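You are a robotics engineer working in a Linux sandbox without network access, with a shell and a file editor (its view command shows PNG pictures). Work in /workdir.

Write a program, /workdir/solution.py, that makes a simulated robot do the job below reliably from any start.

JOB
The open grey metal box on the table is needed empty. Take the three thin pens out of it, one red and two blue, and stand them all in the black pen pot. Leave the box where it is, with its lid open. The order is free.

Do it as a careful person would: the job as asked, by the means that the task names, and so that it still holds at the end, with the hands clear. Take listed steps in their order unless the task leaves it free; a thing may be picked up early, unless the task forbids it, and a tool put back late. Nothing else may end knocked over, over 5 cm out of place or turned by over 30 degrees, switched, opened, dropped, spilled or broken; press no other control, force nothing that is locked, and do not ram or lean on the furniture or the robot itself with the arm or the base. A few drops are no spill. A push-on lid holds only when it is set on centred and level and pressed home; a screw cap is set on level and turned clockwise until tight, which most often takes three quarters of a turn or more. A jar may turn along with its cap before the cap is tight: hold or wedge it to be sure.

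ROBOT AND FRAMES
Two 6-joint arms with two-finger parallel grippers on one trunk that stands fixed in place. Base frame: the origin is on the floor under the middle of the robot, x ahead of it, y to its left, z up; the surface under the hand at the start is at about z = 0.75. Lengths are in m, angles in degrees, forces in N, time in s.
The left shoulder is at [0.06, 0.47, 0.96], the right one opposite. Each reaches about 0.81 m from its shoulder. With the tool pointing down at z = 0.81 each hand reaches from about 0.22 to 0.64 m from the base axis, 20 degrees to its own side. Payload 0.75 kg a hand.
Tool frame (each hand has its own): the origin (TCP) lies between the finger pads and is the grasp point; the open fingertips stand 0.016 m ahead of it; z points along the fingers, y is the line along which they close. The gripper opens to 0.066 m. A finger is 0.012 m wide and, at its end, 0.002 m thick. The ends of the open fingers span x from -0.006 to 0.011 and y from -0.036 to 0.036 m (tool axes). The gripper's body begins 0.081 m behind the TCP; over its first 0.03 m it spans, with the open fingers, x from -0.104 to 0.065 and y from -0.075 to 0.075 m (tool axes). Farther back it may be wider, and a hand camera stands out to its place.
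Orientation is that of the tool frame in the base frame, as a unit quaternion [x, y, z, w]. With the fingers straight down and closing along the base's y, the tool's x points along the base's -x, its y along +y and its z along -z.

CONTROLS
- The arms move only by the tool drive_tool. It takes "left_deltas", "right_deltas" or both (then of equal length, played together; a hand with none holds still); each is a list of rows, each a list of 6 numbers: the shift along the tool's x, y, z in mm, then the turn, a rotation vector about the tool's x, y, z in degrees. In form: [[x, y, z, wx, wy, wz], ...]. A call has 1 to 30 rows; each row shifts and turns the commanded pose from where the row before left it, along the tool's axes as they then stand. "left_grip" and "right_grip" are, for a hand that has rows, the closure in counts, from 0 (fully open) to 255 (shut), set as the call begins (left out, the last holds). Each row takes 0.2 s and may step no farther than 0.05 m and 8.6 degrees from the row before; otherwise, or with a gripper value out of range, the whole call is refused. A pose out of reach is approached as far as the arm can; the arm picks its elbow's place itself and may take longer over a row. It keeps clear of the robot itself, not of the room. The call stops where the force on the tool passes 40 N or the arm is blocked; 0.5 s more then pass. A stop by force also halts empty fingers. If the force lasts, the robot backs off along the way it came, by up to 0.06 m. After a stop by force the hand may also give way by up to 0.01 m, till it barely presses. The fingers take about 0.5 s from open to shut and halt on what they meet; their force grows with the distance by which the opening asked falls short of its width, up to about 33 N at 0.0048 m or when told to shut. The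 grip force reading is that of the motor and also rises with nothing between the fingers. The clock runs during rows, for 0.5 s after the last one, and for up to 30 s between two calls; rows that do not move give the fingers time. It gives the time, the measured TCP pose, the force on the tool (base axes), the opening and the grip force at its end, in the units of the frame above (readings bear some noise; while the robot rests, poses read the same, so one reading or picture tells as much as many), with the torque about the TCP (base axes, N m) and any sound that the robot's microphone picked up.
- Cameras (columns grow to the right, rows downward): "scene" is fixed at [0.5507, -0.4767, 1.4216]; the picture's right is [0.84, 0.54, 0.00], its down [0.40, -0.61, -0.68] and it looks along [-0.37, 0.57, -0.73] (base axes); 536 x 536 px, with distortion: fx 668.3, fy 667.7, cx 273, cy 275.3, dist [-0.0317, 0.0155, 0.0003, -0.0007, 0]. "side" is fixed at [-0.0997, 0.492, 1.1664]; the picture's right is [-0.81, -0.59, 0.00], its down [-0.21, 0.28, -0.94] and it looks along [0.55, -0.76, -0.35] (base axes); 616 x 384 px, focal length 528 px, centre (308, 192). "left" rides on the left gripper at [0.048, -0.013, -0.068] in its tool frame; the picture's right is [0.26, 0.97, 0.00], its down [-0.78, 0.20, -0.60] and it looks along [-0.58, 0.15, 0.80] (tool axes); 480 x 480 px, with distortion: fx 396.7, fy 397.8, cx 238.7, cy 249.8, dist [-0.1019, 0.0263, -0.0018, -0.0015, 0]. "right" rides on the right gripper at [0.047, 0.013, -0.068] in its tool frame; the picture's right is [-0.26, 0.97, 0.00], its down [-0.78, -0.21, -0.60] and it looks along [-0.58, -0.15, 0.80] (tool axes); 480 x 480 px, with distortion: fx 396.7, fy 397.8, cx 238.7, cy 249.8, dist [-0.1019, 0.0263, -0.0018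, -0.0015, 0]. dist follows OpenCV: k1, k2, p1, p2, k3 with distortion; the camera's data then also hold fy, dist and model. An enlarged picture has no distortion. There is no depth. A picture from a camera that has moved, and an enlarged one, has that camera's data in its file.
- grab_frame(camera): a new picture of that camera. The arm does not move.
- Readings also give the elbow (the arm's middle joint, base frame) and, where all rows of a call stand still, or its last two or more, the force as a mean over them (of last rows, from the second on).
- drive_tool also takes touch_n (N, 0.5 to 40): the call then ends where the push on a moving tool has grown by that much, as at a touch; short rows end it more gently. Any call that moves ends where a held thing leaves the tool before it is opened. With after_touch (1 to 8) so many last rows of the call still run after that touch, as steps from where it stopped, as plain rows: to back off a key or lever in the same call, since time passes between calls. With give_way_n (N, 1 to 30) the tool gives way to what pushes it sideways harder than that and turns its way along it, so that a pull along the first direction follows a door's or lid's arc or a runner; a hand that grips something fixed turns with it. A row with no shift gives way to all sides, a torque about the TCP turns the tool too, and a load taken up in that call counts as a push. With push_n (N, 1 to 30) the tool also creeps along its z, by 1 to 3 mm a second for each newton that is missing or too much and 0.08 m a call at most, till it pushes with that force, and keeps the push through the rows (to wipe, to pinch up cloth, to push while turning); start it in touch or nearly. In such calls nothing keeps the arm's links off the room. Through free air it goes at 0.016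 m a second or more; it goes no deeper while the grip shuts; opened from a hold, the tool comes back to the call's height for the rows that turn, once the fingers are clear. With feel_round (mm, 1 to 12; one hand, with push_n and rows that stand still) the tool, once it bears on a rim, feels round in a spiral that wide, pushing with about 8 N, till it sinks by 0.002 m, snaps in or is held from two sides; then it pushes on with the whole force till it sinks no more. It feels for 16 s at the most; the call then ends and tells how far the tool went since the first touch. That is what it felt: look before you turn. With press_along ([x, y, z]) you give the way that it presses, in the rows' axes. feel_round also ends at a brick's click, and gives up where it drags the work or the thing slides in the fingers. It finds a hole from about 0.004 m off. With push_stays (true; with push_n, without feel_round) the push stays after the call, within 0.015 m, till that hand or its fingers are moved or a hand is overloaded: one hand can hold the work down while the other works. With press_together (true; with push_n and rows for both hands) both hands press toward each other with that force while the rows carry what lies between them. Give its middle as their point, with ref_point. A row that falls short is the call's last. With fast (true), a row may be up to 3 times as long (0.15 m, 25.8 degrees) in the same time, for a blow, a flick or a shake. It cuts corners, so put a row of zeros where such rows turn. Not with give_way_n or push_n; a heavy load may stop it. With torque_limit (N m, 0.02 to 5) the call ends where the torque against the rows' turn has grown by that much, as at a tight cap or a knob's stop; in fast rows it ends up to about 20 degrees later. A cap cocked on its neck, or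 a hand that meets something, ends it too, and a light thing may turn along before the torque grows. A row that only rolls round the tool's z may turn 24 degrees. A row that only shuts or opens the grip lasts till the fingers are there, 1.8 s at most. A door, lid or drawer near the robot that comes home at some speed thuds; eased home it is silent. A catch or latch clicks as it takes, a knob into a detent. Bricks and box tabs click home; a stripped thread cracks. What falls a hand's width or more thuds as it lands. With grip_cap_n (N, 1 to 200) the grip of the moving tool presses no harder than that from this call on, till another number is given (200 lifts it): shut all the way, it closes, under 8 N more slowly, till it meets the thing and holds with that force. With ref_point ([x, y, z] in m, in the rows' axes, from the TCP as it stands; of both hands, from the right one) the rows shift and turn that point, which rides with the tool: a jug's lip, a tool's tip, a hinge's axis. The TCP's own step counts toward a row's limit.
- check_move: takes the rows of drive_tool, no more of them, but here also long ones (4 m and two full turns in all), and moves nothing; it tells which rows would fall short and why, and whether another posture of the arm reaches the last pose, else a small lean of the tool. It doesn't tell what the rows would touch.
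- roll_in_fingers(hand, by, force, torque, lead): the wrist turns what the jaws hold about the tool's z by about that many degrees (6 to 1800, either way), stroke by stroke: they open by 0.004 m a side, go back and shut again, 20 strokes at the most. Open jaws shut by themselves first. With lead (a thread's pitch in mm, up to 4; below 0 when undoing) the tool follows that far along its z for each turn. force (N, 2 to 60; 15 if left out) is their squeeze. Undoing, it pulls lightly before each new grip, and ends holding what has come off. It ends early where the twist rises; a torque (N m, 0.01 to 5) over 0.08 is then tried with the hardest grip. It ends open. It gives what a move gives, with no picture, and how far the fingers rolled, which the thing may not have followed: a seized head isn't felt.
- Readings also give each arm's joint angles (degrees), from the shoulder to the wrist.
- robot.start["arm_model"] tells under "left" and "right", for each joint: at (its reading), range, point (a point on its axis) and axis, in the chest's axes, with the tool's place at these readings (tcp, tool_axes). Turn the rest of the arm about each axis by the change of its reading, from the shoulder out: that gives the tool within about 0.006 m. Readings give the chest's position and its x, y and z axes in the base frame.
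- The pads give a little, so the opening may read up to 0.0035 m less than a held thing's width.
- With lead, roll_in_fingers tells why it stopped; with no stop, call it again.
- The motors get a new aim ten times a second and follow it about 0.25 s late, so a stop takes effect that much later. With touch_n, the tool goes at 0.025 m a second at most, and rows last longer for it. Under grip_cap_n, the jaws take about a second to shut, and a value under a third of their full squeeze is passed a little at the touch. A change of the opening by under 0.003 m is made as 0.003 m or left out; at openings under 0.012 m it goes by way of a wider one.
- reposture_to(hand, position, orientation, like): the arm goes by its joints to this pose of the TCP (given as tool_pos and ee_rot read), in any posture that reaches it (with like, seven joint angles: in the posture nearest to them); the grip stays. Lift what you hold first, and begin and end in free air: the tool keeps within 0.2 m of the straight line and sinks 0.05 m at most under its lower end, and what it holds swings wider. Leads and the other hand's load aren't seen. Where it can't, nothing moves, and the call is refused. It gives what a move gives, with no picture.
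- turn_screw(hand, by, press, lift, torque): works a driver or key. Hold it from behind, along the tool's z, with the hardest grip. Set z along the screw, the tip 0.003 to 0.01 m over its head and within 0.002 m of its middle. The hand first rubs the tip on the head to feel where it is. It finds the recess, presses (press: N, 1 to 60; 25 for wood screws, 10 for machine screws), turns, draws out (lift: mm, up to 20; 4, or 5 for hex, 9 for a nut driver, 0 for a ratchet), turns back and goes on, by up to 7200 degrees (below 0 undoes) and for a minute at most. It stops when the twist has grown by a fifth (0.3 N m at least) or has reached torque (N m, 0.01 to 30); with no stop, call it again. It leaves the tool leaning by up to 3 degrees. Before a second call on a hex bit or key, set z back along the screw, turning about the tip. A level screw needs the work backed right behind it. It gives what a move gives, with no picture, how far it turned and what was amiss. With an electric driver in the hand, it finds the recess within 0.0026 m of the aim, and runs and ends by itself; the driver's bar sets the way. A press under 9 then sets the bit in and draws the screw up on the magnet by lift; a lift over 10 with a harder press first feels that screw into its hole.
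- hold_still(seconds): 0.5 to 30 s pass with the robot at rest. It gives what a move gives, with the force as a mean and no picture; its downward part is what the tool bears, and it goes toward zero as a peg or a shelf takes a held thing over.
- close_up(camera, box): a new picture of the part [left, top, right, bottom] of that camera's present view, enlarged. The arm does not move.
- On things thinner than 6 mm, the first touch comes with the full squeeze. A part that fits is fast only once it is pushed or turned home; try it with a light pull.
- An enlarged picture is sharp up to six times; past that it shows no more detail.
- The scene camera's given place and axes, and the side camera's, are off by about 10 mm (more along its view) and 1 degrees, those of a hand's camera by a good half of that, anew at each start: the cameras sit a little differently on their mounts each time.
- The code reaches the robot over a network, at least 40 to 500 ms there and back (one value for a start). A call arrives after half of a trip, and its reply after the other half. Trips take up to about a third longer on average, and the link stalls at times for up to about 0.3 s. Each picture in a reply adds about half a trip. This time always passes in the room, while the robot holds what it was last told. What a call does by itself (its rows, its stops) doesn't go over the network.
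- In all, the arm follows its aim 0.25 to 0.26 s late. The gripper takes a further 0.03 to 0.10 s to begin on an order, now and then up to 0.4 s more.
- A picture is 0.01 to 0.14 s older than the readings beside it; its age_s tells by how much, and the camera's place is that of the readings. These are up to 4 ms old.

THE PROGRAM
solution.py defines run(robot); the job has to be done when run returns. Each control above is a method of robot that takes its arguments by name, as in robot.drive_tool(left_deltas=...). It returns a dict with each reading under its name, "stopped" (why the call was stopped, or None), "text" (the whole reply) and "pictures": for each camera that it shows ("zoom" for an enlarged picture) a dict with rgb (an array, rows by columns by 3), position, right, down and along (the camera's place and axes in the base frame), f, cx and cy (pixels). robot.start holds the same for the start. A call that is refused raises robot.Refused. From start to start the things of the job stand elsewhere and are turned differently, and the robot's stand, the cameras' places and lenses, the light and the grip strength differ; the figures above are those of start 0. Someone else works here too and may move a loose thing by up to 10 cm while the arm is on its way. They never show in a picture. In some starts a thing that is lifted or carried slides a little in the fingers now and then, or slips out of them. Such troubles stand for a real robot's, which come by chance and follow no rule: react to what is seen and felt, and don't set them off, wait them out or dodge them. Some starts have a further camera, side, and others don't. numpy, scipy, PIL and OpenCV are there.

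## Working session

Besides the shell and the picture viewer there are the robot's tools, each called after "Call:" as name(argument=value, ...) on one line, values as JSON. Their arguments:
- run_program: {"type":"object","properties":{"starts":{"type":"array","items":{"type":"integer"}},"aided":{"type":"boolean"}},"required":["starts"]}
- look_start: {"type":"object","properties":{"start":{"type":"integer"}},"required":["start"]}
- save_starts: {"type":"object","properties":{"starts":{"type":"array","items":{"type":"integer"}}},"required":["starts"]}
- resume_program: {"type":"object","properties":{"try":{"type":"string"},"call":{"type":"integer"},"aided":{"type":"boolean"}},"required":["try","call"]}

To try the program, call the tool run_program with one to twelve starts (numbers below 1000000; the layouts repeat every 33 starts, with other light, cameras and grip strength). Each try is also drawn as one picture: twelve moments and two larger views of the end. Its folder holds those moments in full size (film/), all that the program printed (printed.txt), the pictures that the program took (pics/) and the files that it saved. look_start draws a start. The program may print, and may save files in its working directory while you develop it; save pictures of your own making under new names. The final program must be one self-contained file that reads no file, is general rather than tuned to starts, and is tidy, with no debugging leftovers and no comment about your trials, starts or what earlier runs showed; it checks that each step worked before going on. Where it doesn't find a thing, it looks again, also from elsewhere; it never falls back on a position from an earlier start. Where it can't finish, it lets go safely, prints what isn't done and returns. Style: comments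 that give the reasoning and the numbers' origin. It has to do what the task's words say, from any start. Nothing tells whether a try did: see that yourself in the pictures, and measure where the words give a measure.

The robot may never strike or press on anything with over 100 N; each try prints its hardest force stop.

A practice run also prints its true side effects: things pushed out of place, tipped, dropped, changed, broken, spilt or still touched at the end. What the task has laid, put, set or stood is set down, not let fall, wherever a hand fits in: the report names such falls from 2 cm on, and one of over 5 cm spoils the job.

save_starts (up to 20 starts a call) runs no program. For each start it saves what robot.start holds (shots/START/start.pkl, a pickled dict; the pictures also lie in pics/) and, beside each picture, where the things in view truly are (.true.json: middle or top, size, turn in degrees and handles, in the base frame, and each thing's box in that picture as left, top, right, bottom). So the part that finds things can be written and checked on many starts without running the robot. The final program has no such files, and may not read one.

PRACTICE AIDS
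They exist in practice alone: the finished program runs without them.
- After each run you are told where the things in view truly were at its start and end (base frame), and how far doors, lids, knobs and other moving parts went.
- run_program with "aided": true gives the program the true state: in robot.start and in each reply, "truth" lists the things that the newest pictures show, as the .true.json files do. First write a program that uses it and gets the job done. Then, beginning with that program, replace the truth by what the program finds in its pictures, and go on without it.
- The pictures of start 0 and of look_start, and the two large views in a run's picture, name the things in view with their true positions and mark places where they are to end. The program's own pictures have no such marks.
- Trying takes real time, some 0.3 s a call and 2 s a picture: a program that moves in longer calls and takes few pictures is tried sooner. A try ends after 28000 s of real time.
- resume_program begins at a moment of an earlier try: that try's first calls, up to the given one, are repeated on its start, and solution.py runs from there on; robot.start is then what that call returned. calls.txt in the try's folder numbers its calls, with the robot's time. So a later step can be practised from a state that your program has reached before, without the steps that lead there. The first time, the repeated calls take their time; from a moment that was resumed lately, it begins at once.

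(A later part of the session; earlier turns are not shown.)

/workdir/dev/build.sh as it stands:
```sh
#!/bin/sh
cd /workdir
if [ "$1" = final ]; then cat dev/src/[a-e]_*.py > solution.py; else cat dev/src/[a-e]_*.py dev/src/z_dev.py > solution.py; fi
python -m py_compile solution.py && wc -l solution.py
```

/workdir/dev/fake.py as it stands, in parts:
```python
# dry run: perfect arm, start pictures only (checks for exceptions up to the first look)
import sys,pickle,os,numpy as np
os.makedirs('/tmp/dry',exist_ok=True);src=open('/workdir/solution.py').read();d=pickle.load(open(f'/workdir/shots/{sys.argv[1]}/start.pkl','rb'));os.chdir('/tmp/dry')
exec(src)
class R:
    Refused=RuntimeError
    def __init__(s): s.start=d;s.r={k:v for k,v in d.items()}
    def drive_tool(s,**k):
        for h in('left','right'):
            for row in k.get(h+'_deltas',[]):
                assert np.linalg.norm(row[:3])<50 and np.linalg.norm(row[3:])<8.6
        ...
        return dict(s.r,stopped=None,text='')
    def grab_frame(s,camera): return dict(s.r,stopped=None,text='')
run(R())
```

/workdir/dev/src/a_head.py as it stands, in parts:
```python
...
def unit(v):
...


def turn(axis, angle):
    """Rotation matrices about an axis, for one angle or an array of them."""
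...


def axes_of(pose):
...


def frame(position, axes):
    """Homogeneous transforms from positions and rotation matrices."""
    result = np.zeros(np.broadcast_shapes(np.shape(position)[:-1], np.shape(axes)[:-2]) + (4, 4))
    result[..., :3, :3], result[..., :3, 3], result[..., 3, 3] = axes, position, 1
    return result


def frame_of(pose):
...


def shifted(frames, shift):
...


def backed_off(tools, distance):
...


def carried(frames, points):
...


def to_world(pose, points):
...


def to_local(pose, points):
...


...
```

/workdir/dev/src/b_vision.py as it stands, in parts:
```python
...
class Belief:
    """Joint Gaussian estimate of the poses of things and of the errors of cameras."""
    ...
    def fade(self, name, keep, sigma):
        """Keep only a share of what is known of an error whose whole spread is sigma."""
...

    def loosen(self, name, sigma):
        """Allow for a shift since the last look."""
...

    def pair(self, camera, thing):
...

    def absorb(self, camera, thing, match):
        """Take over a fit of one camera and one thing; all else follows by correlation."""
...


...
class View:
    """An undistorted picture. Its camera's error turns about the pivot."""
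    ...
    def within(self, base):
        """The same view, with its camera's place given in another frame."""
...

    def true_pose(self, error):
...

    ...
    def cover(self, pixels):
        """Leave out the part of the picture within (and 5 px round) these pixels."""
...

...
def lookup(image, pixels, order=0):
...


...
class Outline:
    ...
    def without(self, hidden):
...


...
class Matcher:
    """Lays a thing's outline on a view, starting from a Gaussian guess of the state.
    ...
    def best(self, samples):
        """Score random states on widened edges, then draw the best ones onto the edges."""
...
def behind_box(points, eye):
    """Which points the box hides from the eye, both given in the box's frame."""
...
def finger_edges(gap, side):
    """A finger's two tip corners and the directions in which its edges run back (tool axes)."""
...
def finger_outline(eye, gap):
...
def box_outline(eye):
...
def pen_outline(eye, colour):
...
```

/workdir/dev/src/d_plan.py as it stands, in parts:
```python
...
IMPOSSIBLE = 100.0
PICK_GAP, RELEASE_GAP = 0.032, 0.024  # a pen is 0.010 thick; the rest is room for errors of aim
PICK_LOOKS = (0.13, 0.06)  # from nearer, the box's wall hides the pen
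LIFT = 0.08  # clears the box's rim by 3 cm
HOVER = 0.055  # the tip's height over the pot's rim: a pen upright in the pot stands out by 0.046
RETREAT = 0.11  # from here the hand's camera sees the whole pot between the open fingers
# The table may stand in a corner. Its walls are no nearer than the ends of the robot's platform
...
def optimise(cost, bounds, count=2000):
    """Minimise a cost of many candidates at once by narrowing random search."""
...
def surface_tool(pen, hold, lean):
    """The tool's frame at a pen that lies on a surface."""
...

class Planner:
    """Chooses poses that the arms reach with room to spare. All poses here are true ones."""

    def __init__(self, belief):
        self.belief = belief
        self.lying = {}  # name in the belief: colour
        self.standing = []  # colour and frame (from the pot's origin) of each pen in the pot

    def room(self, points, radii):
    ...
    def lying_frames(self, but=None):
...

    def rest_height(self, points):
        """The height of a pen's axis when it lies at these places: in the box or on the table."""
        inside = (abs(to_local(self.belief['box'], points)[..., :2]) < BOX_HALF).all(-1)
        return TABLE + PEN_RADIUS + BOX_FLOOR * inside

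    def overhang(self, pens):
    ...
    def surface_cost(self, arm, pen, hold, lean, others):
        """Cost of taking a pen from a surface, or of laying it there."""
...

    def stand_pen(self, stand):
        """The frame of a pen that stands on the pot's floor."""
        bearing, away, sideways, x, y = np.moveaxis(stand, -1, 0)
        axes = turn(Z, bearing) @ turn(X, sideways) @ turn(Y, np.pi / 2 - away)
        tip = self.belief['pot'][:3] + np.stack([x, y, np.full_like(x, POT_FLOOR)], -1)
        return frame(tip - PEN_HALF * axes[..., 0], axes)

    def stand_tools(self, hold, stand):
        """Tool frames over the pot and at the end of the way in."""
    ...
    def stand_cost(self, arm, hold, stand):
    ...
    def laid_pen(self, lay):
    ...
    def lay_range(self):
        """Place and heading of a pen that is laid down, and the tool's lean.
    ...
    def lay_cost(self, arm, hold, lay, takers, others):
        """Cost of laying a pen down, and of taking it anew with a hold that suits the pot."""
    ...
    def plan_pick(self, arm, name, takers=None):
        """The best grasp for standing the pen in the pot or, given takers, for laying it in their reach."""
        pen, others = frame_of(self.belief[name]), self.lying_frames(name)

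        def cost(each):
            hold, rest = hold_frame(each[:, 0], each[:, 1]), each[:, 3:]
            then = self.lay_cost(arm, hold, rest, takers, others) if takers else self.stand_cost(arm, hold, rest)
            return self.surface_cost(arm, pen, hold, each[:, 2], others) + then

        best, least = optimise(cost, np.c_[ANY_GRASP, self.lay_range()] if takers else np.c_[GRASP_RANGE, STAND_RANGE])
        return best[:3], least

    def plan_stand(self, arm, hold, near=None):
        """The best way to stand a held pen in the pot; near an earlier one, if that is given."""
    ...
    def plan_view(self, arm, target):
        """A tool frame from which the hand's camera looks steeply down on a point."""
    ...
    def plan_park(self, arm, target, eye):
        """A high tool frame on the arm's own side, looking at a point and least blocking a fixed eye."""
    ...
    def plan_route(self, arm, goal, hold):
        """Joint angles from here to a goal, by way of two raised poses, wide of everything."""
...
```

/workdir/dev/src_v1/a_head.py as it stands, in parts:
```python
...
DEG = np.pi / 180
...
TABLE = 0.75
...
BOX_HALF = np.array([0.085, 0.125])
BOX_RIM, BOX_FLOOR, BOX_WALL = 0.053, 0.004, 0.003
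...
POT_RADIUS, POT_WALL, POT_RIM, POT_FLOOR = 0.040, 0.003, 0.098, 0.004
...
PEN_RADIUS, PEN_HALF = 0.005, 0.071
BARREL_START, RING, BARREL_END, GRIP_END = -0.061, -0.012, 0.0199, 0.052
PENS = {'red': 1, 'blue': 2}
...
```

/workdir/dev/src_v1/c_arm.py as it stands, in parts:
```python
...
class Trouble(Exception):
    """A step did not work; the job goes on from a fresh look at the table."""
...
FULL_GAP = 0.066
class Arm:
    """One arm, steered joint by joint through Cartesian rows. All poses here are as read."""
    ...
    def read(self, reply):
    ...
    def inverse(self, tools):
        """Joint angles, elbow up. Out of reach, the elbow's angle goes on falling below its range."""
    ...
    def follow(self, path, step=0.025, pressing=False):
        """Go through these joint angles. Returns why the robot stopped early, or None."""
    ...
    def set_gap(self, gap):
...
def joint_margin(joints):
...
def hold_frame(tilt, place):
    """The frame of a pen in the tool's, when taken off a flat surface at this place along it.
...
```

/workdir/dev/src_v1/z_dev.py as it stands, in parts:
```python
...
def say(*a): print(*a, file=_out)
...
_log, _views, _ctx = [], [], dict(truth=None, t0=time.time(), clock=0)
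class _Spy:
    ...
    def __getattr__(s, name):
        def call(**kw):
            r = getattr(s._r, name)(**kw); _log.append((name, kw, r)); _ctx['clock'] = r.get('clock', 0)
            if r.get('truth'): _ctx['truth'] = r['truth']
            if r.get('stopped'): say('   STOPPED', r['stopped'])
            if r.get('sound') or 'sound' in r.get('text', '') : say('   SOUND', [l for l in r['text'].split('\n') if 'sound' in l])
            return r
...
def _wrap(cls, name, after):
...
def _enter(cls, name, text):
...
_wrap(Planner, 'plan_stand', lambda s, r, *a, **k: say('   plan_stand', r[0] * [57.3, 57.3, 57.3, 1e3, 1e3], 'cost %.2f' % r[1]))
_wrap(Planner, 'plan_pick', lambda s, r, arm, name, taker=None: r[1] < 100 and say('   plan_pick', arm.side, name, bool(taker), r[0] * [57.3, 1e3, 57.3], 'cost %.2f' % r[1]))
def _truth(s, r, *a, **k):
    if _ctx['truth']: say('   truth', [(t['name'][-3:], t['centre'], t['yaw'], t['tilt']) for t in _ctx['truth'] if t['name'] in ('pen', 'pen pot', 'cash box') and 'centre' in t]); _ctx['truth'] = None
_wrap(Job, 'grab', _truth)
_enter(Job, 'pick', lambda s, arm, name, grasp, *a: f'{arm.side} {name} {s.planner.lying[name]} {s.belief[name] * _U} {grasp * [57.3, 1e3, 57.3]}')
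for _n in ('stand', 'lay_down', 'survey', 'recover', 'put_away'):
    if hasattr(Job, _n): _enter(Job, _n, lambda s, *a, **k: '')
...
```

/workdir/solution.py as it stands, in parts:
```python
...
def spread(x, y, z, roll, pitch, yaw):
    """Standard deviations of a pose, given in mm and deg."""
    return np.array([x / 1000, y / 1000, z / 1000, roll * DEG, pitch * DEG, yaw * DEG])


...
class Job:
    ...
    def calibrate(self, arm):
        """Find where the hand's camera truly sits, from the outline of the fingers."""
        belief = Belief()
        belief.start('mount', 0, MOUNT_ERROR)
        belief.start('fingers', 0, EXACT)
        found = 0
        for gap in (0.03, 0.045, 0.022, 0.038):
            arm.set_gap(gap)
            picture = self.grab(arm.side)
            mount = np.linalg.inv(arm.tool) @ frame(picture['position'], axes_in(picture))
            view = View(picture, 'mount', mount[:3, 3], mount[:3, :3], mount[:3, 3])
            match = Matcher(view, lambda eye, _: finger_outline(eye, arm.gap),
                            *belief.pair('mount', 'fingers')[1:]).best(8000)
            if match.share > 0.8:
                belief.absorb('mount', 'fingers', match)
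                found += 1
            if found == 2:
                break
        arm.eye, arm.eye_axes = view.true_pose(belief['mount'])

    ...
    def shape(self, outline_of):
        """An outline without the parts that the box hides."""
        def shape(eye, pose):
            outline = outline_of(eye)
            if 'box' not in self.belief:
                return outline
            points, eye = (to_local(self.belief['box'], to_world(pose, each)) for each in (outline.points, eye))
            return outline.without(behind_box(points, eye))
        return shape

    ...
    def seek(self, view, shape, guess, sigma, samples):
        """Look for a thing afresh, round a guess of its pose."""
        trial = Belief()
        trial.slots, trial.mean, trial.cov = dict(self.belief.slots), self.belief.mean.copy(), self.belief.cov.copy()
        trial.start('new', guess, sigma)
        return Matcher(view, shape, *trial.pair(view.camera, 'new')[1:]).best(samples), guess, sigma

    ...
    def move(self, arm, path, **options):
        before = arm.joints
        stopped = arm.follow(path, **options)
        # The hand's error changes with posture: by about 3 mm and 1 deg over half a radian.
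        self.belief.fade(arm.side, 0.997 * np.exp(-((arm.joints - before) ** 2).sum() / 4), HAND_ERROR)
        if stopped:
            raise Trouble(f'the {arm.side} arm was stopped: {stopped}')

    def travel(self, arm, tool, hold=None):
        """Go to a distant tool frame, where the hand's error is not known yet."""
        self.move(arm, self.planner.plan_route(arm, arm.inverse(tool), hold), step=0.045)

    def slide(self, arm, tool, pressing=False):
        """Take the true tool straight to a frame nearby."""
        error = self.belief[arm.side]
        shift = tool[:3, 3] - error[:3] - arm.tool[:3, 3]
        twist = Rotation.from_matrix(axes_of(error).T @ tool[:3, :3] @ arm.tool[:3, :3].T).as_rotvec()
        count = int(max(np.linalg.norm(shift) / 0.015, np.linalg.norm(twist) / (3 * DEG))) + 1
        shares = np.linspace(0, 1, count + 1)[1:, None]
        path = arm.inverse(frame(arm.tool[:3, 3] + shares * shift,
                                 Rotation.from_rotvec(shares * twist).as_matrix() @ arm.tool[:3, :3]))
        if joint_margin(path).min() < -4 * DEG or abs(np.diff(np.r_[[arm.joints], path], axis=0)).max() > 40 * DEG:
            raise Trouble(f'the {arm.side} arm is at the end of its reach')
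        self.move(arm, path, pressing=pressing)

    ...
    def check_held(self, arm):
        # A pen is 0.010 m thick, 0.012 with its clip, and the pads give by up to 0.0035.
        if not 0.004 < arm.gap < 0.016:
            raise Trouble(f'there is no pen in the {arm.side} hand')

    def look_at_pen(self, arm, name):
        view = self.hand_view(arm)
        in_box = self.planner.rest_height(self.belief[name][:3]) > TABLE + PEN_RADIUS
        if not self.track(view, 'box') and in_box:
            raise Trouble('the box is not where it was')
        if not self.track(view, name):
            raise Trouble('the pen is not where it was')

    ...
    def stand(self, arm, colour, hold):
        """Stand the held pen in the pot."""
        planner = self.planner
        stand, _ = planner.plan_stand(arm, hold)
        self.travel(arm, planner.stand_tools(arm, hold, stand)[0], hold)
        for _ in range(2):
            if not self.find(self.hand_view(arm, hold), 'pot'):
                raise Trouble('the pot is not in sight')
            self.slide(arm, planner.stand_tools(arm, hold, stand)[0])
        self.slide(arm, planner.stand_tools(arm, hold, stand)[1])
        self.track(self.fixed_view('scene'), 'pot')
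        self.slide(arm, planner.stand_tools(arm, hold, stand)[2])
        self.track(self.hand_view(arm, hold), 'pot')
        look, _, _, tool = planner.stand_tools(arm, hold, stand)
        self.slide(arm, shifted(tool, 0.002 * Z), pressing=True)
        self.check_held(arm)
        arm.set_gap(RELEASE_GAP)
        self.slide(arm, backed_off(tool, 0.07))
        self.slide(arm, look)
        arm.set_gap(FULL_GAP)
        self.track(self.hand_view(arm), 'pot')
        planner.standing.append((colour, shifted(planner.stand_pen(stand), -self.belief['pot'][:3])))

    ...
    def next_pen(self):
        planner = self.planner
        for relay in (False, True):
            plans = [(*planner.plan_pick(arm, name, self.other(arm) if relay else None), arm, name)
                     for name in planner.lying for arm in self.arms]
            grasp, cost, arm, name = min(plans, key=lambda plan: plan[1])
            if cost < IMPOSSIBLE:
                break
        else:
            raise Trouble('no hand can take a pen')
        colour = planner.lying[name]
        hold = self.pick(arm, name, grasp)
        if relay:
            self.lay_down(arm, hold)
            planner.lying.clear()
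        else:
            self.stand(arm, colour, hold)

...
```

```bash
cd /workdir && cat > dev/src/e_job.py <<'E'


# ---------------------------------------------------------------------------- finding things

def spread(x, y, z, roll, pitch, yaw):
    """Standard deviations of a pose, given in mm and deg."""
    return np.array([x / 1000, y / 1000, z / 1000, roll * DEG, pitch * DEG, yaw * DEG])


# As the robot's description gives them.
FIXED_ERROR, HAND_ERROR = spread(9, 9, 9, 1, 1, 1), spread(7, 7, 7, 3.5, 3.5, 3.5)
MOUNT_ERROR, MOVED = spread(6, 4, 7, 0.5, 0.5, 0.5), spread(55, 55, 0.5, 0.1, 0.1, 10)
EXACT, NUDGED = spread(*[0.01] * 6), spread(4, 4, 0, 0, 0, 1.5)
# Between the pads a pen can slide along itself and swivel, but hardly move sideways.
IN_FINGERS = spread(8, 1.5, 3, 0.1, 7, 2.5)
# Heights of the barrel's two ends when a pen lies across another one or on the box's rim.
PROPS = np.array([[0.015, 0.005], [0.005, 0.015], [0.042, 0.015], [0.015, 0.042], [0.05, 0.05]])

Found = namedtuple('Found', 'match guess sigma')


def axes_in(picture):
    return Rotation.from_matrix(np.c_[picture['right'], picture['down'], picture['along']]).as_matrix()


def is_good(match):
    # Things in plain view reach a share of 0.7 to 1; outlines laid on anything else stay under 0.5.
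    return match.share > 0.55 and match.score > 5


def best_of(finds):
    return max(finds, key=lambda found: found.match.score)


def pen_pose(middle, way):
    return np.r_[middle, 0, -np.arcsin(unit(way)[2]), np.arctan2(way[1], way[0])]


class Eyes:
    """Takes pictures and keeps the belief up to date with them."""

    def __init__(self, robot, table):
        self.robot, self.table, self.belief = robot, table, table.belief
        self.fixed = [name for name in ('scene', 'side') if name in robot.start['pictures']]
        for name in self.fixed:
            self.belief.start(name, 0, FIXED_ERROR)
        for side in ('left', 'right'):
            self.belief.start(side, 0, HAND_ERROR)

    def grab(self, camera):
        return self.robot.grab_frame(camera=camera)['pictures'][camera]

    def calibrate(self, arm):
        """Find where the hand's camera truly sits, from the outline of the fingers."""
        belief, found = Belief(), 0
        belief.start('mount', 0, MOUNT_ERROR)
        belief.start('fingers', 0, EXACT)
        for gap in (0.03, 0.045, 0.022, 0.038):
            arm.set_gap(gap)
            picture = self.grab(arm.side)
            eye = np.array(picture['position'], float)
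            view = View(picture, 'mount', eye, axes_in(picture), eye).within(arm.tool)
            match = Matcher(view, lambda eye, _: finger_outline(eye, arm.gap),
                            *belief.pair('mount', 'fingers')[1:]).best(8000)
            if match.share > 0.8:
                belief.absorb('mount', 'fingers', match)
                found += 1
            if found == 2:
                break
        arm.eye, arm.eye_axes = view.true_pose(belief['mount'])

    def fixed_view(self, camera):
        picture = self.grab(camera)
        eye = np.array(picture['position'], float)
        return View(picture, camera, eye, axes_in(picture), eye)

    def hand_view(self, arm):
        """A picture of the hand's camera, without what the fingers cover."""
        camera = arm.tool @ frame(arm.eye, arm.eye_axes)
        view = View(self.grab(arm.side), arm.side, camera[:3, 3], camera[:3, :3], arm.tool[:3, 3])
        for side in (1, -1):
            front, front_edge, back, back_edge = finger_edges(arm.gap, side)
            corners = [front, back, front + 0.07 * front_edge, back + 0.075 * back_edge,
                       front + 0.07 * front_edge * [1, 0.2, 1]]
            view.cover(view.pixels(np.zeros(12), carried(arm.tool, np.array(corners))))
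        return view

    def still_views(self, arms):
        """Views of the fixed cameras and of these parked hands."""
        yield from map(self.fixed_view, self.fixed)
        yield from map(self.hand_view, arms)

    def pixels(self, view, points):
        return view.pixels(np.r_[self.belief[view.camera], np.zeros(6)], points)

    def unhidden(self, outline_of):
        """An outline without the parts that the box hides."""
        def shape(eye, pose):
            outline = outline_of(eye)
            if 'box' not in self.belief:
                return outline
            points, eye = (to_local(self.belief['box'], to_world(pose, each)) for each in (outline.points, eye))
            return outline.without(behind_box(points, eye))
        return shape

    def pen_shape(self, colour):
        return self.unhidden(lambda eye: pen_outline(eye, colour))

    def fit(self, view, name, shape):
        return Matcher(view, shape, *self.belief.pair(view.camera, name)[1:]).best(2500)

    def seek(self, view, shape, guess, sigma, samples=2500):
        """Look for a thing afresh, round a guess of its pose."""
        trial = copy.deepcopy(self.belief)
        trial.start('new', guess, sigma)
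        return Found(Matcher(view, shape, *trial.pair(view.camera, 'new')[1:]).best(samples), guess, sigma)

    def adopt(self, view, name, found):
        self.belief.start(name, found.guess, found.sigma)
        self.belief.absorb(view.camera, name, found.match)

    def find(self, view, name, far=True):
        """Whether box or pot shows: where it was, where it may have been moved to, or (at first) anywhere."""
        shape = self.unhidden(pot_outline) if name == 'pot' else lambda eye, _: box_outline(eye)
        if name in self.belief:
            near = self.fit(view, name, shape)
            moved = self.seek(view, shape, self.belief[name], MOVED, 6000) if far and near.share < 0.8 else None
            if moved and is_good(moved.match) and moved.match.score > max(near.score + 5, 10):
                self.adopt(view, name, moved)
                return True
            if is_good(near):
                self.belief.absorb(view.camera, name, near)
            return is_good(near)
        places = np.array(list(itertools.product((0.35, 0.5), np.arange(-0.3, 0.31, 0.15), [TABLE])))
        places = places[lookup(view.open, self.pixels(view, places)) > 0]
        for yaw in np.array([0, 35, -35, 70, -70] if name == 'box' else [0]) * DEG if len(places) else []:
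            found = best_of(self.seek(view, shape, np.r_[place, 0, 0, yaw], MOVED, 6000) for place in places)
            # Once more round the result, so that the guess does not pull it aside.
            found = self.seek(view, shape, found.match.mean[6:] * [1, 1, 0, 0, 0, 1] + [0, 0, TABLE, 0, 0, 0], MOVED, 6000)
            if is_good(found.match) and found.match.score > 14:
                self.adopt(view, name, found)
                return True
        return False

    def streaks(self, view, colour):
        """The ends of the streaks of a colour, as they would lie at the height of the box's floor."""
        pot = self.belief['pot'][:3]
        grid = np.stack(np.meshgrid(np.arange(0.15, 0.8, 0.001), np.arange(-0.6, 0.6, 0.001), [TABLE + 0.009]), -1)[:, :, 0]
        outside_pot = copy.copy(view)
        outside_pot.open = view.open.copy()
        ring = turn(Z, np.arange(12) * 30 * DEG) @ X
        outside_pot.cover(self.pixels(view, pot + np.r_[ring * POT_RADIUS, ring * (POT_RADIUS + 0.012) + 0.13 * Z]))
        # Barrels read 0.25 and more, table and box 0.14 at most. Closing bridges the steel ring.
        coloured = (cv2.GaussianBlur(view.channels[colour], (0, 0), 0.7) > 0.2) * outside_pot.open
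        mask = cv2.morphologyEx(lookup(coloured, self.pixels(view, grid)), cv2.MORPH_CLOSE, np.ones((7, 7)))
        _, labels, stats, _ = cv2.connectedComponentsWithStats(mask)
        for label in np.flatnonzero((stats[:, 4] > 120) & (stats[:, 4] < 2500)):  # a barrel is 800 square mm
            points = grid[labels == label]
            middle = points.mean(0)
            along = np.linalg.svd(points - middle, full_matrices=False)[2][0]
            reach, width = (points - middle) @ along, np.ptp(points @ np.cross(Z, along))
            if 0.004 < width < 0.025 and 1.5 * width < np.ptp(reach) < 0.14:
                yield middle + np.outer([reach.min(), reach.max()], along)

    def explain(self, view, colour, ends):
        """The pen that best explains a streak: a flat one, or else one that is propped up."""
        eye, shape = view.true_pose(self.belief[view.camera])[0], self.pen_shape(colour)
        level = self.table.rest_height(ends.mean(0))

        def seek(ends, heights, sigma):
            start, end = eye + (ends - eye) * ((level + heights - eye[2]) / (ends[:, 2] - eye[2]))[:, None]
            # A streak that is too short may be any part of the barrel.
            doubt = 12 + 500 * abs(BARREL_END - BARREL_START - np.linalg.norm(end - start))
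            middle = (start + end - unit(end - start) * (BARREL_START + BARREL_END)) / 2
            return self.seek(view, shape, pen_pose(middle, end - start), sigma + spread(doubt, doubt, 0, 0.1, 0, 7))

        flat = best_of(seek(way, np.zeros(2), spread(0, 0, 0.7, 0, 0.5, 0)) for way in (ends, ends[::-1]))
        if flat.match.share > 0.8 or self.table.over_box(ends, 0.08).sum() == 0:
            return flat
        propped = best_of(seek(way, heights, spread(0, 0, 10, 0, 8, 0)) for way in (ends, ends[::-1]) for heights in PROPS)
        return propped if propped.match.score > flat.match.score + 2 else flat

    def find_pens(self, view):
        """Look anew for lying pens. Returns the names of those that show."""
        lying, seen = self.table.lying, []
        for colour in PENS:
            for found in [self.explain(view, colour, ends) for ends in self.streaks(view, colour)]:
                if is_good(found.match) and found.match.share > 0.62:
                    place = found.match.mean[6:9]
                    same = [name for name in lying if lying[name] == colour and name not in seen
                            and np.linalg.norm(self.belief[name][:3] - place) < 0.03]
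                    name = (same + [next(f'pen {n}' for n in itertools.count() if f'pen {n}' not in lying)])[0]
                    lying[name] = colour
                    self.adopt(view, name, found)
                    seen.append(name)
        return seen

    def track_pen(self, view, name):
        """Whether a lying pen shows about where it was."""
        self.belief.loosen(name, NUDGED)
        match = self.fit(view, name, self.pen_shape(self.table.lying[name]))
        if is_good(match) and match.share > 0.8:
            self.belief.absorb(view.camera, name, match)
            return True
        return name in self.find_pens(view)

    def measure_hold(self, view, held):
        """How the pen sits in the fingers now, or None. The pen is then left out of the view."""
        pen = held.arm.tool @ held.hold
        match = Matcher(view.within(pen), lambda eye, _: pen_outline(eye, held.colour), np.zeros(12),
                        np.diag(np.r_[spread(0.5, 0.5, 0.5, 0.1, 0.1, 0.1), IN_FINGERS] ** 2)).best(4000)
        if not is_good(match):
            return None
        corners = np.array([[x, y, 0] for x in (-PEN_HALF, PEN_HALF) for y in (-0.007, 0.007)])
        view.cover(view.pixels(np.zeros(12), carried(pen @ frame_of(match.mean[6:]), corners)))
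        return held.hold @ frame_of(match.mean[6:])

    def track_held(self, view, held):
        """Whether the held pen shows in another camera's view. If so, it tells the hand's error."""
        origin = frame(held.arm.tool[:3, 3], np.eye(3))
        pen = np.linalg.inv(origin) @ held.arm.tool @ held.hold

        def shape(eye, _):
            outline = pen_outline(carried(np.linalg.inv(pen), eye[None])[0], held.colour)
            outline.points, outline.along = carried(pen, outline.points), outline.along @ pen[:3, :3].T
            return outline

        match = self.fit(view.within(origin), held.arm.side, shape)
        if is_good(match):
            self.belief.absorb(view.camera, held.arm.side, match)
        return is_good(match)

    def pens_in_pot(self, view, colours):
        """Colour and frame (from the pot's origin) of as many of these pens as show in the pot."""
        pot, pens = self.belief['pot'][:3], []
        for colour in colours:
            guesses = [pen_pose(pot + each[:3, 3], each[:3, 0])
                       for each in leaning_pen(np.arange(8) * 45 * DEG, np.array([[REST_LEAN], [8 * DEG]])).reshape(-1, 4, 4)]
            match = best_of(self.seek(view, lambda eye, _: pen_outline(eye, colour), guess, spread(10, 10, 3, 0.1, 8, 22))
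                            for guess in guesses).match
            if match.score > 4:
                ends = to_world(match.mean[6:], np.array([BARREL_START * X, BARREL_END * X]))
                view.cover(view.pixels(np.r_[match.mean[:6], np.zeros(6)], ends))
                pens.append((colour, shifted(frame_of(match.mean[6:]), -pot)))
        return pens


# ---------------------------------------------------------------------------- the job

Held = namedtuple('Held', 'arm colour hold')
ATTEMPTS = 12  # three pens, each perhaps handed over, and some troubles


class Job:
    def __init__(self, robot):
        self.robot, self.belief = robot, Belief()
        self.table = Planner(self.belief)
        self.eyes = Eyes(robot, self.table)
        self.arms = [Arm(robot, 'left'), Arm(robot, 'right')]
        self.parked = {}  # arm: the point that its camera looks at
        self.held = None

    # ---- moving

    def other(self, arm):
        return self.arms[arm is self.arms[0]]

    def true_tool(self, arm):
        error = self.belief[arm.side]
        return frame(arm.tool[:3, 3] + error[:3], axes_of(error) @ arm.tool[:3, :3])

    def move(self, arm, path, **options):
        before = arm.joints
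        self.parked.pop(arm, None)
        stopped = arm.follow(path, **options)
        # The hand's error changes with posture: by about 3 mm and 1 deg over half a radian.
        self.belief.fade(arm.side, 0.997 * np.exp(-((arm.joints - before) ** 2).sum() / 4), HAND_ERROR)
        if stopped:
            raise Trouble(f'the {arm.side} arm was stopped: {stopped}')

    def travel(self, arm, tool):
        """Go to a distant tool frame, where the hand's error is not known yet."""
        hold = self.held.hold if self.held and self.held.arm is arm else None
        self.move(arm, self.table.plan_route(arm, arm.inverse(tool), hold), step=0.045)

    def straight_path(self, arm, tool):
        """Joint angles that take the true tool straight to a frame, or None if it can't get there so."""
        error = self.belief[arm.side]
        shift = tool[:3, 3] - error[:3] - arm.tool[:3, 3]
        twist = Rotation.from_matrix(axes_of(error).T @ tool[:3, :3] @ arm.tool[:3, :3].T).as_rotvec()
        count = int(max(np.linalg.norm(shift) / 0.015, np.linalg.norm(twist) / (3 * DEG))) + 1
        shares = np.linspace(0, 1, count + 1)[1:, None]
        path = arm.inverse(frame(arm.tool[:3, 3] + shares * shift,
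                                 Rotation.from_rotvec(shares * twist).as_matrix() @ arm.tool[:3, :3]))
        steady = abs(np.diff(np.r_[[arm.joints], path], axis=0)).max() < 40 * DEG
        return path if steady and joint_margin(path).min() > -5 * DEG else None

    def slide(self, arm, tool, pressing=False):
        path = self.straight_path(arm, tool)
        if path is None:
            raise Trouble(f'the {arm.side} arm is at the end of its reach')
        self.move(arm, path, pressing=pressing)

    def approach(self, arm, tool):
        """Go to a frame: straight if it is near, else by a planned route. Returns whether it was near."""
        now = self.true_tool(arm)
        near = (np.linalg.norm(tool[:3, 3] - now[:3, 3]) < 0.045
                and Rotation.from_matrix(now[:3, :3].T @ tool[:3, :3]).magnitude() < 25 * DEG
                and self.straight_path(arm, tool) is not None)
        (self.slide if near else self.travel)(arm, tool)
        return near

    def lower(self, arm, tools):
        """Go down through these frames till the hand is held up. Returns its height over the last one.

        The arm is a spring of about 1 N/mm that lags by 6 mm at most in free air.
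        """
        for tool in tools:
            self.slide(arm, tool, pressing=True)
            if self.true_tool(arm)[2, 3] > tool[2, 3] + 0.008:
                break
        self.move(arm, arm.joints[None], pressing=True)  # takes the push off
        return self.true_tool(arm)[2, 3] - tools[-1][2, 3]

    def park(self, arm):
        """Take an empty hand out of the way, to watch the pot from there."""
        target = self.belief['pot'][:3] + POT_RIM * Z if 'pot' in self.belief else np.array([0.43, 0, TABLE + 0.05])
        if arm not in self.parked or np.linalg.norm(self.parked[arm] - target) > 0.12:
            self.travel(arm, self.table.plan_park(arm, target, np.array(self.robot.start['pictures']['scene']['position'])))
            arm.set_gap(FULL_GAP)
            self.parked[arm] = target

    # ---- looking round

    def close_views(self):
        """Views of the hands' cameras from place after place over the table."""
        targets = [self.belief[name][:3] for name in ('box', 'pot') if name in self.belief]
        targets += [np.array([x, y, TABLE]) for y in (0.0, 0.2, -0.2, 0.4, -0.4) for x in (0.35, 0.55)]
        for target in targets:
            tool, cost, arm = min(((*self.table.plan_view(arm, target), arm) for arm in self.arms), key=lambda plan: plan[1])
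            if cost < IMPOSSIBLE:
                self.park(self.other(arm))
                self.travel(arm, tool)
                yield self.eyes.hand_view(arm)

    def survey(self):
        """Find the box, the pot and the pens that still lie about."""
        table, unseen = self.table, ['box', 'pot']
        for arm in self.arms:
            self.park(arm)
        table.lying.clear()
        all_stand = len(table.standing) == sum(PENS.values())
        for view in itertools.chain(self.eyes.still_views(self.arms), [] if all_stand else self.close_views()):
            unseen = [name for name in ('box', 'pot') if not self.eyes.find(view, name) and name in unseen]
            if not unseen and self.eyes.find_pens(view):
                return

    # ---- handling pens

    def check_held(self, arm):
        # A pen is 0.010 m thick, 0.012 with its clip, and the pads give by up to 0.0035.
        if not 0.004 < arm.gap < 0.016:
            raise Trouble(f'there is no pen in the {arm.side} hand')

    def choose(self, arms, names):
        """The easiest pick: one that leads straight to the pot if there is any."""
        for relay in (False, True):
            takers = self.table.takers(self.arms) if relay else None
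            plans = [(*self.table.plan_pick(arm, name, takers), arm, name) for name in names for arm in arms]
            grasp, cost, arm, name = min(plans, key=lambda plan: plan[1])
            if cost < IMPOSSIBLE:
                return arm, name, grasp
        raise Trouble('no hand can take a pen')

    def look_at_pen(self, arm, name):
        view = self.eyes.hand_view(arm)
        self.belief.loosen('box', NUDGED / 2)
        if not self.eyes.find(view, 'box') and self.table.over_box(self.belief[name][:3]):
            raise Trouble('the box is not where it was')
        if not self.eyes.track_pen(view, name):
            raise Trouble('the pen is not where it was')

    def pick(self):
        """Take one of the lying pens and lift it."""
        def tool():
            return surface_tool(frame_of(self.belief[name]), hold_frame(*grasp[:2]), grasp[2])

        arm, name, grasp = self.choose(self.arms, self.table.lying)
        self.park(self.other(arm))
        arm.set_gap(PICK_GAP)
        self.travel(arm, backed_off(tool(), PICK_LOOKS[0]))
        for _ in range(3):
            self.look_at_pen(arm, name)
            if self.table.grasp_cost(arm, name, grasp) > 3:
                grasp = self.choose([arm], [name])[2]
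            if np.linalg.norm(backed_off(tool(), PICK_LOOKS[0])[:3, 3] - self.true_tool(arm)[:3, 3]) < 0.035:
                break
            self.approach(arm, backed_off(tool(), PICK_LOOKS[0]))
        self.slide(arm, backed_off(tool(), PICK_LOOKS[1]))
        self.look_at_pen(arm, name)
        self.slide(arm, backed_off(tool(), 0.018))
        # The fingertips must get past the pen's middle, so they are sent a little into what it lies on.
        self.lower(arm, [shifted(tool(), -0.005 * Z)])
        arm.set_gap(0)
        self.check_held(arm)
        self.held = Held(arm, self.table.lying.pop(name), hold_frame(*grasp[:2]))
        self.slide(arm, shifted(tool(), LIFT * Z))

    def look_at_hand(self):
        """Check the held pen. Returns the view past it."""
        self.check_held(self.held.arm)
        view = self.eyes.hand_view(self.held.arm)
        hold = self.eyes.measure_hold(view, self.held)
        if hold is not None:
            self.held = self.held._replace(hold=hold)
        return view

    def watch(self):
        """Measure pot and held pen together, so that the errors of hand and cameras drop out."""
        own, pot_seen, pen_seen = self.look_at_hand(), 0, 0
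        self.belief.loosen('pot', NUDGED)
        for view in self.eyes.still_views([self.other(self.held.arm)]):
            pot_seen += self.eyes.find(view, 'pot')
            pen_seen += self.eyes.track_held(view, self.held)
            if min(pot_seen, pen_seen) >= 2:
                break
        if not pot_seen:
            raise Trouble('the pot is not in sight')
        if not pen_seen and not self.eyes.find(own, 'pot', far=False):
            raise Trouble('the pen does not show together with the pot')

    def stand(self, stand):
        """Stand the held pen in the pot."""
        table, (arm, colour, _) = self.table, self.held
        self.travel(arm, table.stand_tools(self.held.hold, stand)[0])
        for _ in range(4):
            self.watch()
            stand, cost = table.plan_stand(arm, self.held.hold, near=stand)
            if cost >= IMPOSSIBLE:
                raise Trouble('the pot is out of reach from this side')
            hover, tool = table.stand_tools(self.held.hold, stand)
            if self.approach(arm, hover):
                break
        else:
            raise Trouble('the pen does not come to rest over the pot')
        depths = np.array([0.012, 0.032, 0.052, 0.072, POT_RIM - POT_FLOOR])
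        short = self.lower(arm, [shifted(hover, (tool - hover)[:3, 3] * share) for share in (depths + HOVER) / (depths[-1] + HOVER)])
        self.check_held(arm)
        if short > 0.04:  # from there on it would slide down along the pen that is in its way
            raise Trouble('something is in the way in the pot')
        arm.set_gap(RELEASE_GAP)
        self.held = None
        table.standing.append((colour, shifted(table.stand_pen(stand), -self.belief['pot'][:3])))
        self.slide(arm, backed_off(self.true_tool(arm), RETREAT))
        arm.set_gap(FULL_GAP)
        view = self.eyes.hand_view(arm)
        self.belief.loosen('pot', NUDGED)
        if self.eyes.find(view, 'pot'):
            pens = self.eyes.pens_in_pot(view, [colour for colour, _ in table.standing])
            if len(pens) == len(table.standing):
                table.standing = pens

    def lay_down(self):
        """Lay the held pen where it can be taken with a hold that suits the pot."""
        table, (arm, _, hold) = self.table, self.held
        takers = table.takers(self.arms)
        lay, cost = optimise(lambda each: table.lay_cost(arm, hold, each, takers, table.lying_frames()), table.lay_range())
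        tool = surface_tool(table.laid_pen(lay), hold, lay[3])
        self.travel(arm, shifted(tool, LIFT * Z))
        self.slide(arm, shifted(tool, 0.02 * Z))
        self.lower(arm, [shifted(tool, height * Z) for height in np.arange(0.004, -0.03, -0.007)])
        arm.set_gap(PICK_GAP)
        self.held = None
        table.lying.clear()
        self.slide(arm, backed_off(tool, PICK_LOOKS[0]))

    def put_away(self):
        self.look_at_hand()
        stand, cost = self.table.plan_stand(self.held.arm, self.held.hold)
        if cost < IMPOSSIBLE:
            self.stand(stand)
        else:
            self.lay_down()

    def recover(self):
        """Get the hands clear after a trouble, keeping a pen that is still held."""
        self.table.lying.clear()
        if self.held and self.held.arm.gap < 0.004:
            self.held = None
        for arm in self.arms:
            if arm not in self.parked:
                if not self.held:
                    arm.set_gap(PICK_GAP)
                for height in (0.10, 0.05, 0.02):
                    path = self.straight_path(arm, shifted(self.true_tool(arm), height * Z))
                    if path is not None:
                        self.move(arm, path)
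                        break

    def do(self):
        for arm in self.arms:
            self.eyes.calibrate(arm)
        troubled = False
        for _ in range(ATTEMPTS):
            try:
                if troubled:
                    self.recover()
                troubled = False
                if not self.held:
                    if not self.table.lying:
                        self.survey()
                    if not self.table.lying:
                        break
                    self.pick()
                self.put_away()
            except Trouble:
                troubled = True


def run(robot):
    Job(robot).do()
E
python - <<'E'
def edit(p,pairs):
    s=open(p).read()
    for a,b in pairs:
        assert s.count(a)==1,(p,a,s.count(a));s=s.replace(a,b)
    open(p,'w').write(s)
edit('/workdir/dev/src/d_plan.py',[
("""    def rest_height(self, points):
        \"\"\"The height of a pen's axis when it lies at these places: in the box or on the table.\"\"\"
        inside = (abs(to_local(self.belief['box'], points)[..., :2]) < BOX_HALF).all(-1)
        return TABLE + PEN_RADIUS + BOX_FLOOR * inside
""","""    def over_box(self, points, margin=0.0):
        return (abs(to_local(self.belief['box'], points)[..., :2]) < BOX_HALF + margin).all(-1)

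    def rest_height(self, points):
        \"\"\"The height of a pen's axis when it lies at these places: in the box or on the table.\"\"\"
        return TABLE + PEN_RADIUS + BOX_FLOOR * self.over_box(points)
"""),
("""    def stand_pen(self, stand):""","""    def grasp_cost(self, arm, name, grasp):
        return self.surface_cost(arm, frame_of(self.belief[name]), hold_frame(grasp[..., 0], grasp[..., 1]),
                                 grasp[..., 2], self.lying_frames(name))

    def stand_pen(self, stand):"""),
("""        pen, others = frame_of(self.belief[name]), self.lying_frames(name)

        def cost(each):
            hold, rest = hold_frame(each[:, 0], each[:, 1]), each[:, 3:]
            then = self.lay_cost(arm, hold, rest, takers, others) if takers else self.stand_cost(arm, hold, rest)
            return self.surface_cost(arm, pen, hold, each[:, 2], others) + then
""","""        def cost(each):
            hold, rest = hold_frame(each[:, 0], each[:, 1]), each[:, 3:]
            return self.grasp_cost(arm, name, each) + (
                self.lay_cost(arm, hold, rest, takers, self.lying_frames(name)) if takers else self.stand_cost(arm, hold, rest))
"""),
("""class Planner:""","""def leaning_pen(bearing, lean):
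    \"\"\"The frame (from the pot's origin) of a pen that leans toward a bearing, across the pot's middle.\"\"\"
    axes = turn(Z, bearing) @ turn(Y, np.pi / 2 + lean)
    return frame((POT_RIM + POT_FLOOR) / 2 * Z - (PEN_HALF - (POT_RIM - POT_FLOOR) / 2 / np.cos(lean))[..., None] * axes[..., 0], axes)


class Planner:"""),
("""RETREAT = 0.11""","""REST_LEAN = 35 * DEG  # of a pen that reaches from the pot's wall to the opposite rim
RETREAT = 0.11"""),
])
edit('/workdir/dev/src/z_dev.py',[
("_wrap(Job, 'grab', _truth)","_wrap(Eyes, 'grab', _truth)"),
("""_enter(Job, 'pick', lambda s, arm, name, grasp, *a: f'{arm.side} {name} {s.planner.lying[name]} {s.belief[name] * _U} {grasp * [57.3, 1e3, 57.3]}')
for _n in ('stand',""","""_wrap(Job, 'choose', lambda s, r, *a: say('   CHOSE', r[0].side, r[1], s.table.lying[r[1]], s.belief[r[1]] * _U, r[2] * [57.3, 1e3, 57.3]))
_wrap(Job, 'lower', lambda s, r, *a: say('   LOWERED short %.1f' % (r * 1e3)))
_wrap(Job, 'watch', lambda s, r: say('   WATCHED pen', (s.true_tool(s.held.arm) @ s.held.hold)[:3, 3] * 1e3, 'pot', s.belief['pot'][:2] * 1e3))
_wrap(Eyes, 'pens_in_pot', lambda s, r, v, c: say('   INPOT', len(r), 'of', len(c), [(c, (f[:3, 3] + s.belief['pot'][:3]) * 1e3, round(np.arccos(-f[2, 0]) / DEG), round(np.arctan2(f[1, 0], f[0, 0]) / DEG)) for c, f in r]))
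_wrap(Eyes, 'find_pens', lambda s, r, v: say('   PENS', [(n, s.table.lying[n], s.belief[n] * _U) for n in r]))
for _n in ('pick', 'stand',"""),
("lambda s, r, arm, name, taker=None: r[1] < 100 and say('   plan_pick', arm.side, name, bool(taker)","lambda s, r, arm, name, taker=None: r[1] < 100 and say('   plan_pick', arm.side, name, bool(taker)"),
("""_ctx['clock'] = r.get('clock', 0)""","""_ctx['clock'] = r.get('clock', _ctx['clock'])"""),
("""            if r.get('sound') or""","""            for l in r.get('text', '').split('\\n'):
                if 'leant' in l or 'touch' in l: say('   NOTE', l); _ctx.setdefault('troubles', []).append(f'{len(_log) - 1}:{l[:60]}')
            if r.get('sound') or"""),
])
E
dev/build.sh && for s in 1 3; do python dev/fake.py $s; grep -v 'fit@' /tmp/dry/say.txt | cut -c1-200 | head -24; done
```

```text
1448 solution.py
calls 130 clock 0 real 70 ['21:the box is not where it was', '31:the box is not where it was', '41:the box is not where it was', '51:the box is not where it was', '61:the box is not where it was', '71:the box is not where it was', '81:the box is not where it was', '91:the box is not where it was', '101:the box is not where it was', '110:the box is not where it was', '120:the box is not where it was', '130:the box is not where it was']
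   gap@1 left 0.03 -> 0.066
   gap@3 left 0.045 -> 0.066
   gap@5 right 0.03 -> 0.066
   gap@7 right 0.045 -> 0.066
[8 t=0] survey 
   go@10 left n35 p [ 333.1  408.6 1120.8] err [-8.2 -1.4  4.8] dq [ 0.3 -1.8  0.8 -0.5  0.5  0.5] q [  9 -20 105 -31  92  84] lead [0. 0. 0. 0. 0. 0.] F [-0.5, 0.1, -0.2] gap 0.066
   gap@11 left 0.066 -> 0.066
   go@13 right n36 p [ 244.9 -414.7 1100.9] err [-3.5  1.9  1.8] dq [-0.3 -1.8  0.8  0.5 -0.5 -0.5] q [-19 -42 124  34  92 -82] lead [ 0. -0.  0. -0. -0.  0.] F [-0.1, 0.7, 0.2] gap 0.066
   gap@14 right 0.066 -> 0.066
   PENS [('pen 0', 'red', array([444.6,  68.8, 759. ,   0. ,  -0. ,  -0.9])), ('pen 1', 'blue', array([444.6,  19.3, 759. ,  -0. ,  -0. ,  -0.7])), ('pen 2', 'blue', array([444.2, 118.3, 759. ,   0. ,
[15 t=0] pick 
   plan_pick left pen 0 False [ 13.  -42.6   1. ] cost 1.42
   plan_pick right pen 0 False [ 20.  -29.1  15. ] cost 1.75
   plan_pick left pen 1 False [ 13.9 -40.9  -3.8] cost 1.57
   plan_pick right pen 1 False [  9.9 -44.6   4. ] cost 0.74
   plan_pick left pen 2 False [ 13.1 -42.   -6.3] cost 1.55
   CHOSE right pen 1 blue [444.6  19.3 759.   -0.   -0.   -0.7] [  9.9 -44.6   4. ]
   go@16 left n7 p [ 408.8  401.4 1136.1] err [ 6.2  1.  -1. ] dq [ 0.   0.9 -0.8 -0.  -0.5  0. ] q [ 10  -5  90 -40  95  88] lead [0. 0. 0. 0. 0. 0.] F [-0.5, 0.1, -0.2] gap 0.066
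   gap@17 left 0.066 -> 0.066
   gap@18 right 0.032 -> 0.066
   go@20 right n40 p [379.1  13.1 895.8] err [ 0.1  2.8 -4.3] dq [ 0.3  0.9 -0.8 -0.5 -0.   0.5] q [59 44 54 -7 74 62] lead [ 0.  0. -0.  0.  0.  0.] F [-0.1, 0.7, 0.2] gap 0.066
[21] TROUBLE the box is not where it was
[21 t=0] recover 
   gap@22 right 0.032 -> 0.066
calls 125 clock 0 real 103 ['19:the pen is not where it was', '29:the pen is not where it was', '39:the pen is not where it was', '49:the pen is not where it was', '57:the pen is not where it was', '65:the pen is not where it was', '75:the pen is not where it was', '85:the pen is not where it was', '95:the pen is not where it was', '105:the pen is not where it was', '115:the pen is not where it was', '125:the pen is not where it was']
   gap@1 left 0.03 -> 0.066
   gap@3 left 0.045 -> 0.066
   gap@5 right 0.03 -> 0.066
   gap@7 right 0.045 -> 0.066
[8 t=0] survey 
   go@10 left n30 p [ 292.4  410.6 1128.8] err [-8.1 -1.8  3.3] dq [ 0.3 -1.8  0.8 -0.5  0.5  0.5] q [ 11 -29 110 -31  94  79] lead [ 0.  0.  0.  0.  0. -0.] F [0.4, -0.8, -0.6] gap 0.066
   gap@11 left 0.066 -> 0.066
   go@13 right n38 p [ 304.3 -433.6 1171.7] err [-9.   2.3  3.9] dq [-0.3 -1.8  0.8  0.5  0.5 -0.5] q [-14 -23  96  29 103 -81] lead [-0. -0.  0. -0. -0.  0.] F [0.8, 2.2, 0.6] gap 0.066
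   gap@14 right 0.066 -> 0.066
   PENS [('pen 0', 'red', array([582.1, 150.8, 759. ,   0. ,  -0. ,  -0.2])), ('pen 1', 'blue', array([582.6, 101.4, 759. ,   0. ,  -0. ,  -0.4])), ('pen 2', 'blue', array([581.7, 200.5, 759. ,   0. ,
[15 t=0] pick 
   plan_pick left pen 0 False [ 10.8 -43.4  -2.6] cost 0.19
   plan_pick left pen 1 False [ 14.5 -38.   -6.5] cost 0.60
   plan_pick left pen 2 False [  5.9 -48.   -3.1] cost 0.07
   CHOSE left pen 2 blue [581.7 200.5 759.    0.   -0.   -0. ] [  5.9 -48.   -3.1]
   gap@16 left 0.032 -> 0.066
   go@18 left n32 p [526.5 205.  897.2] err [ 3.4 -3.3 -3.8] dq [-0.3  0.9 -0.8  0.5 -0.5 -0.5] q [-30  35  69   1  68 -30] lead [ 0.  0.  0.  0.  0. -0.] F [0.4, -0.8, -0.6] gap 0.066
   PENS []
[19] TROUBLE the pen is not where it was
[19 t=0] recover 
   gap@20 left 0.032 -> 0.066
   go@21 left n7 p [526.5 205.  997.2] err [0. 0. 0.] dq [-0. -0.  0.  0. -0.  0.] q [-30  33  54   1  86 -30] lead [ 0.  0.  0.  0.  0. -0.] F [0.4, -0.8, -0.6] gap 0.066
[21 t=0] survey 
   go@23 left n32 p [ 333.9  408.4 1097.2] err [-0. -0.  0.] dq [-0.  0. -0. -0.  0.  0.] q [ 14 -23 115 -40  85  87] lead [ 0. -0.  0.  0. -0. -0.] F [0.4, -0.8, -0.6] gap 0.066
```

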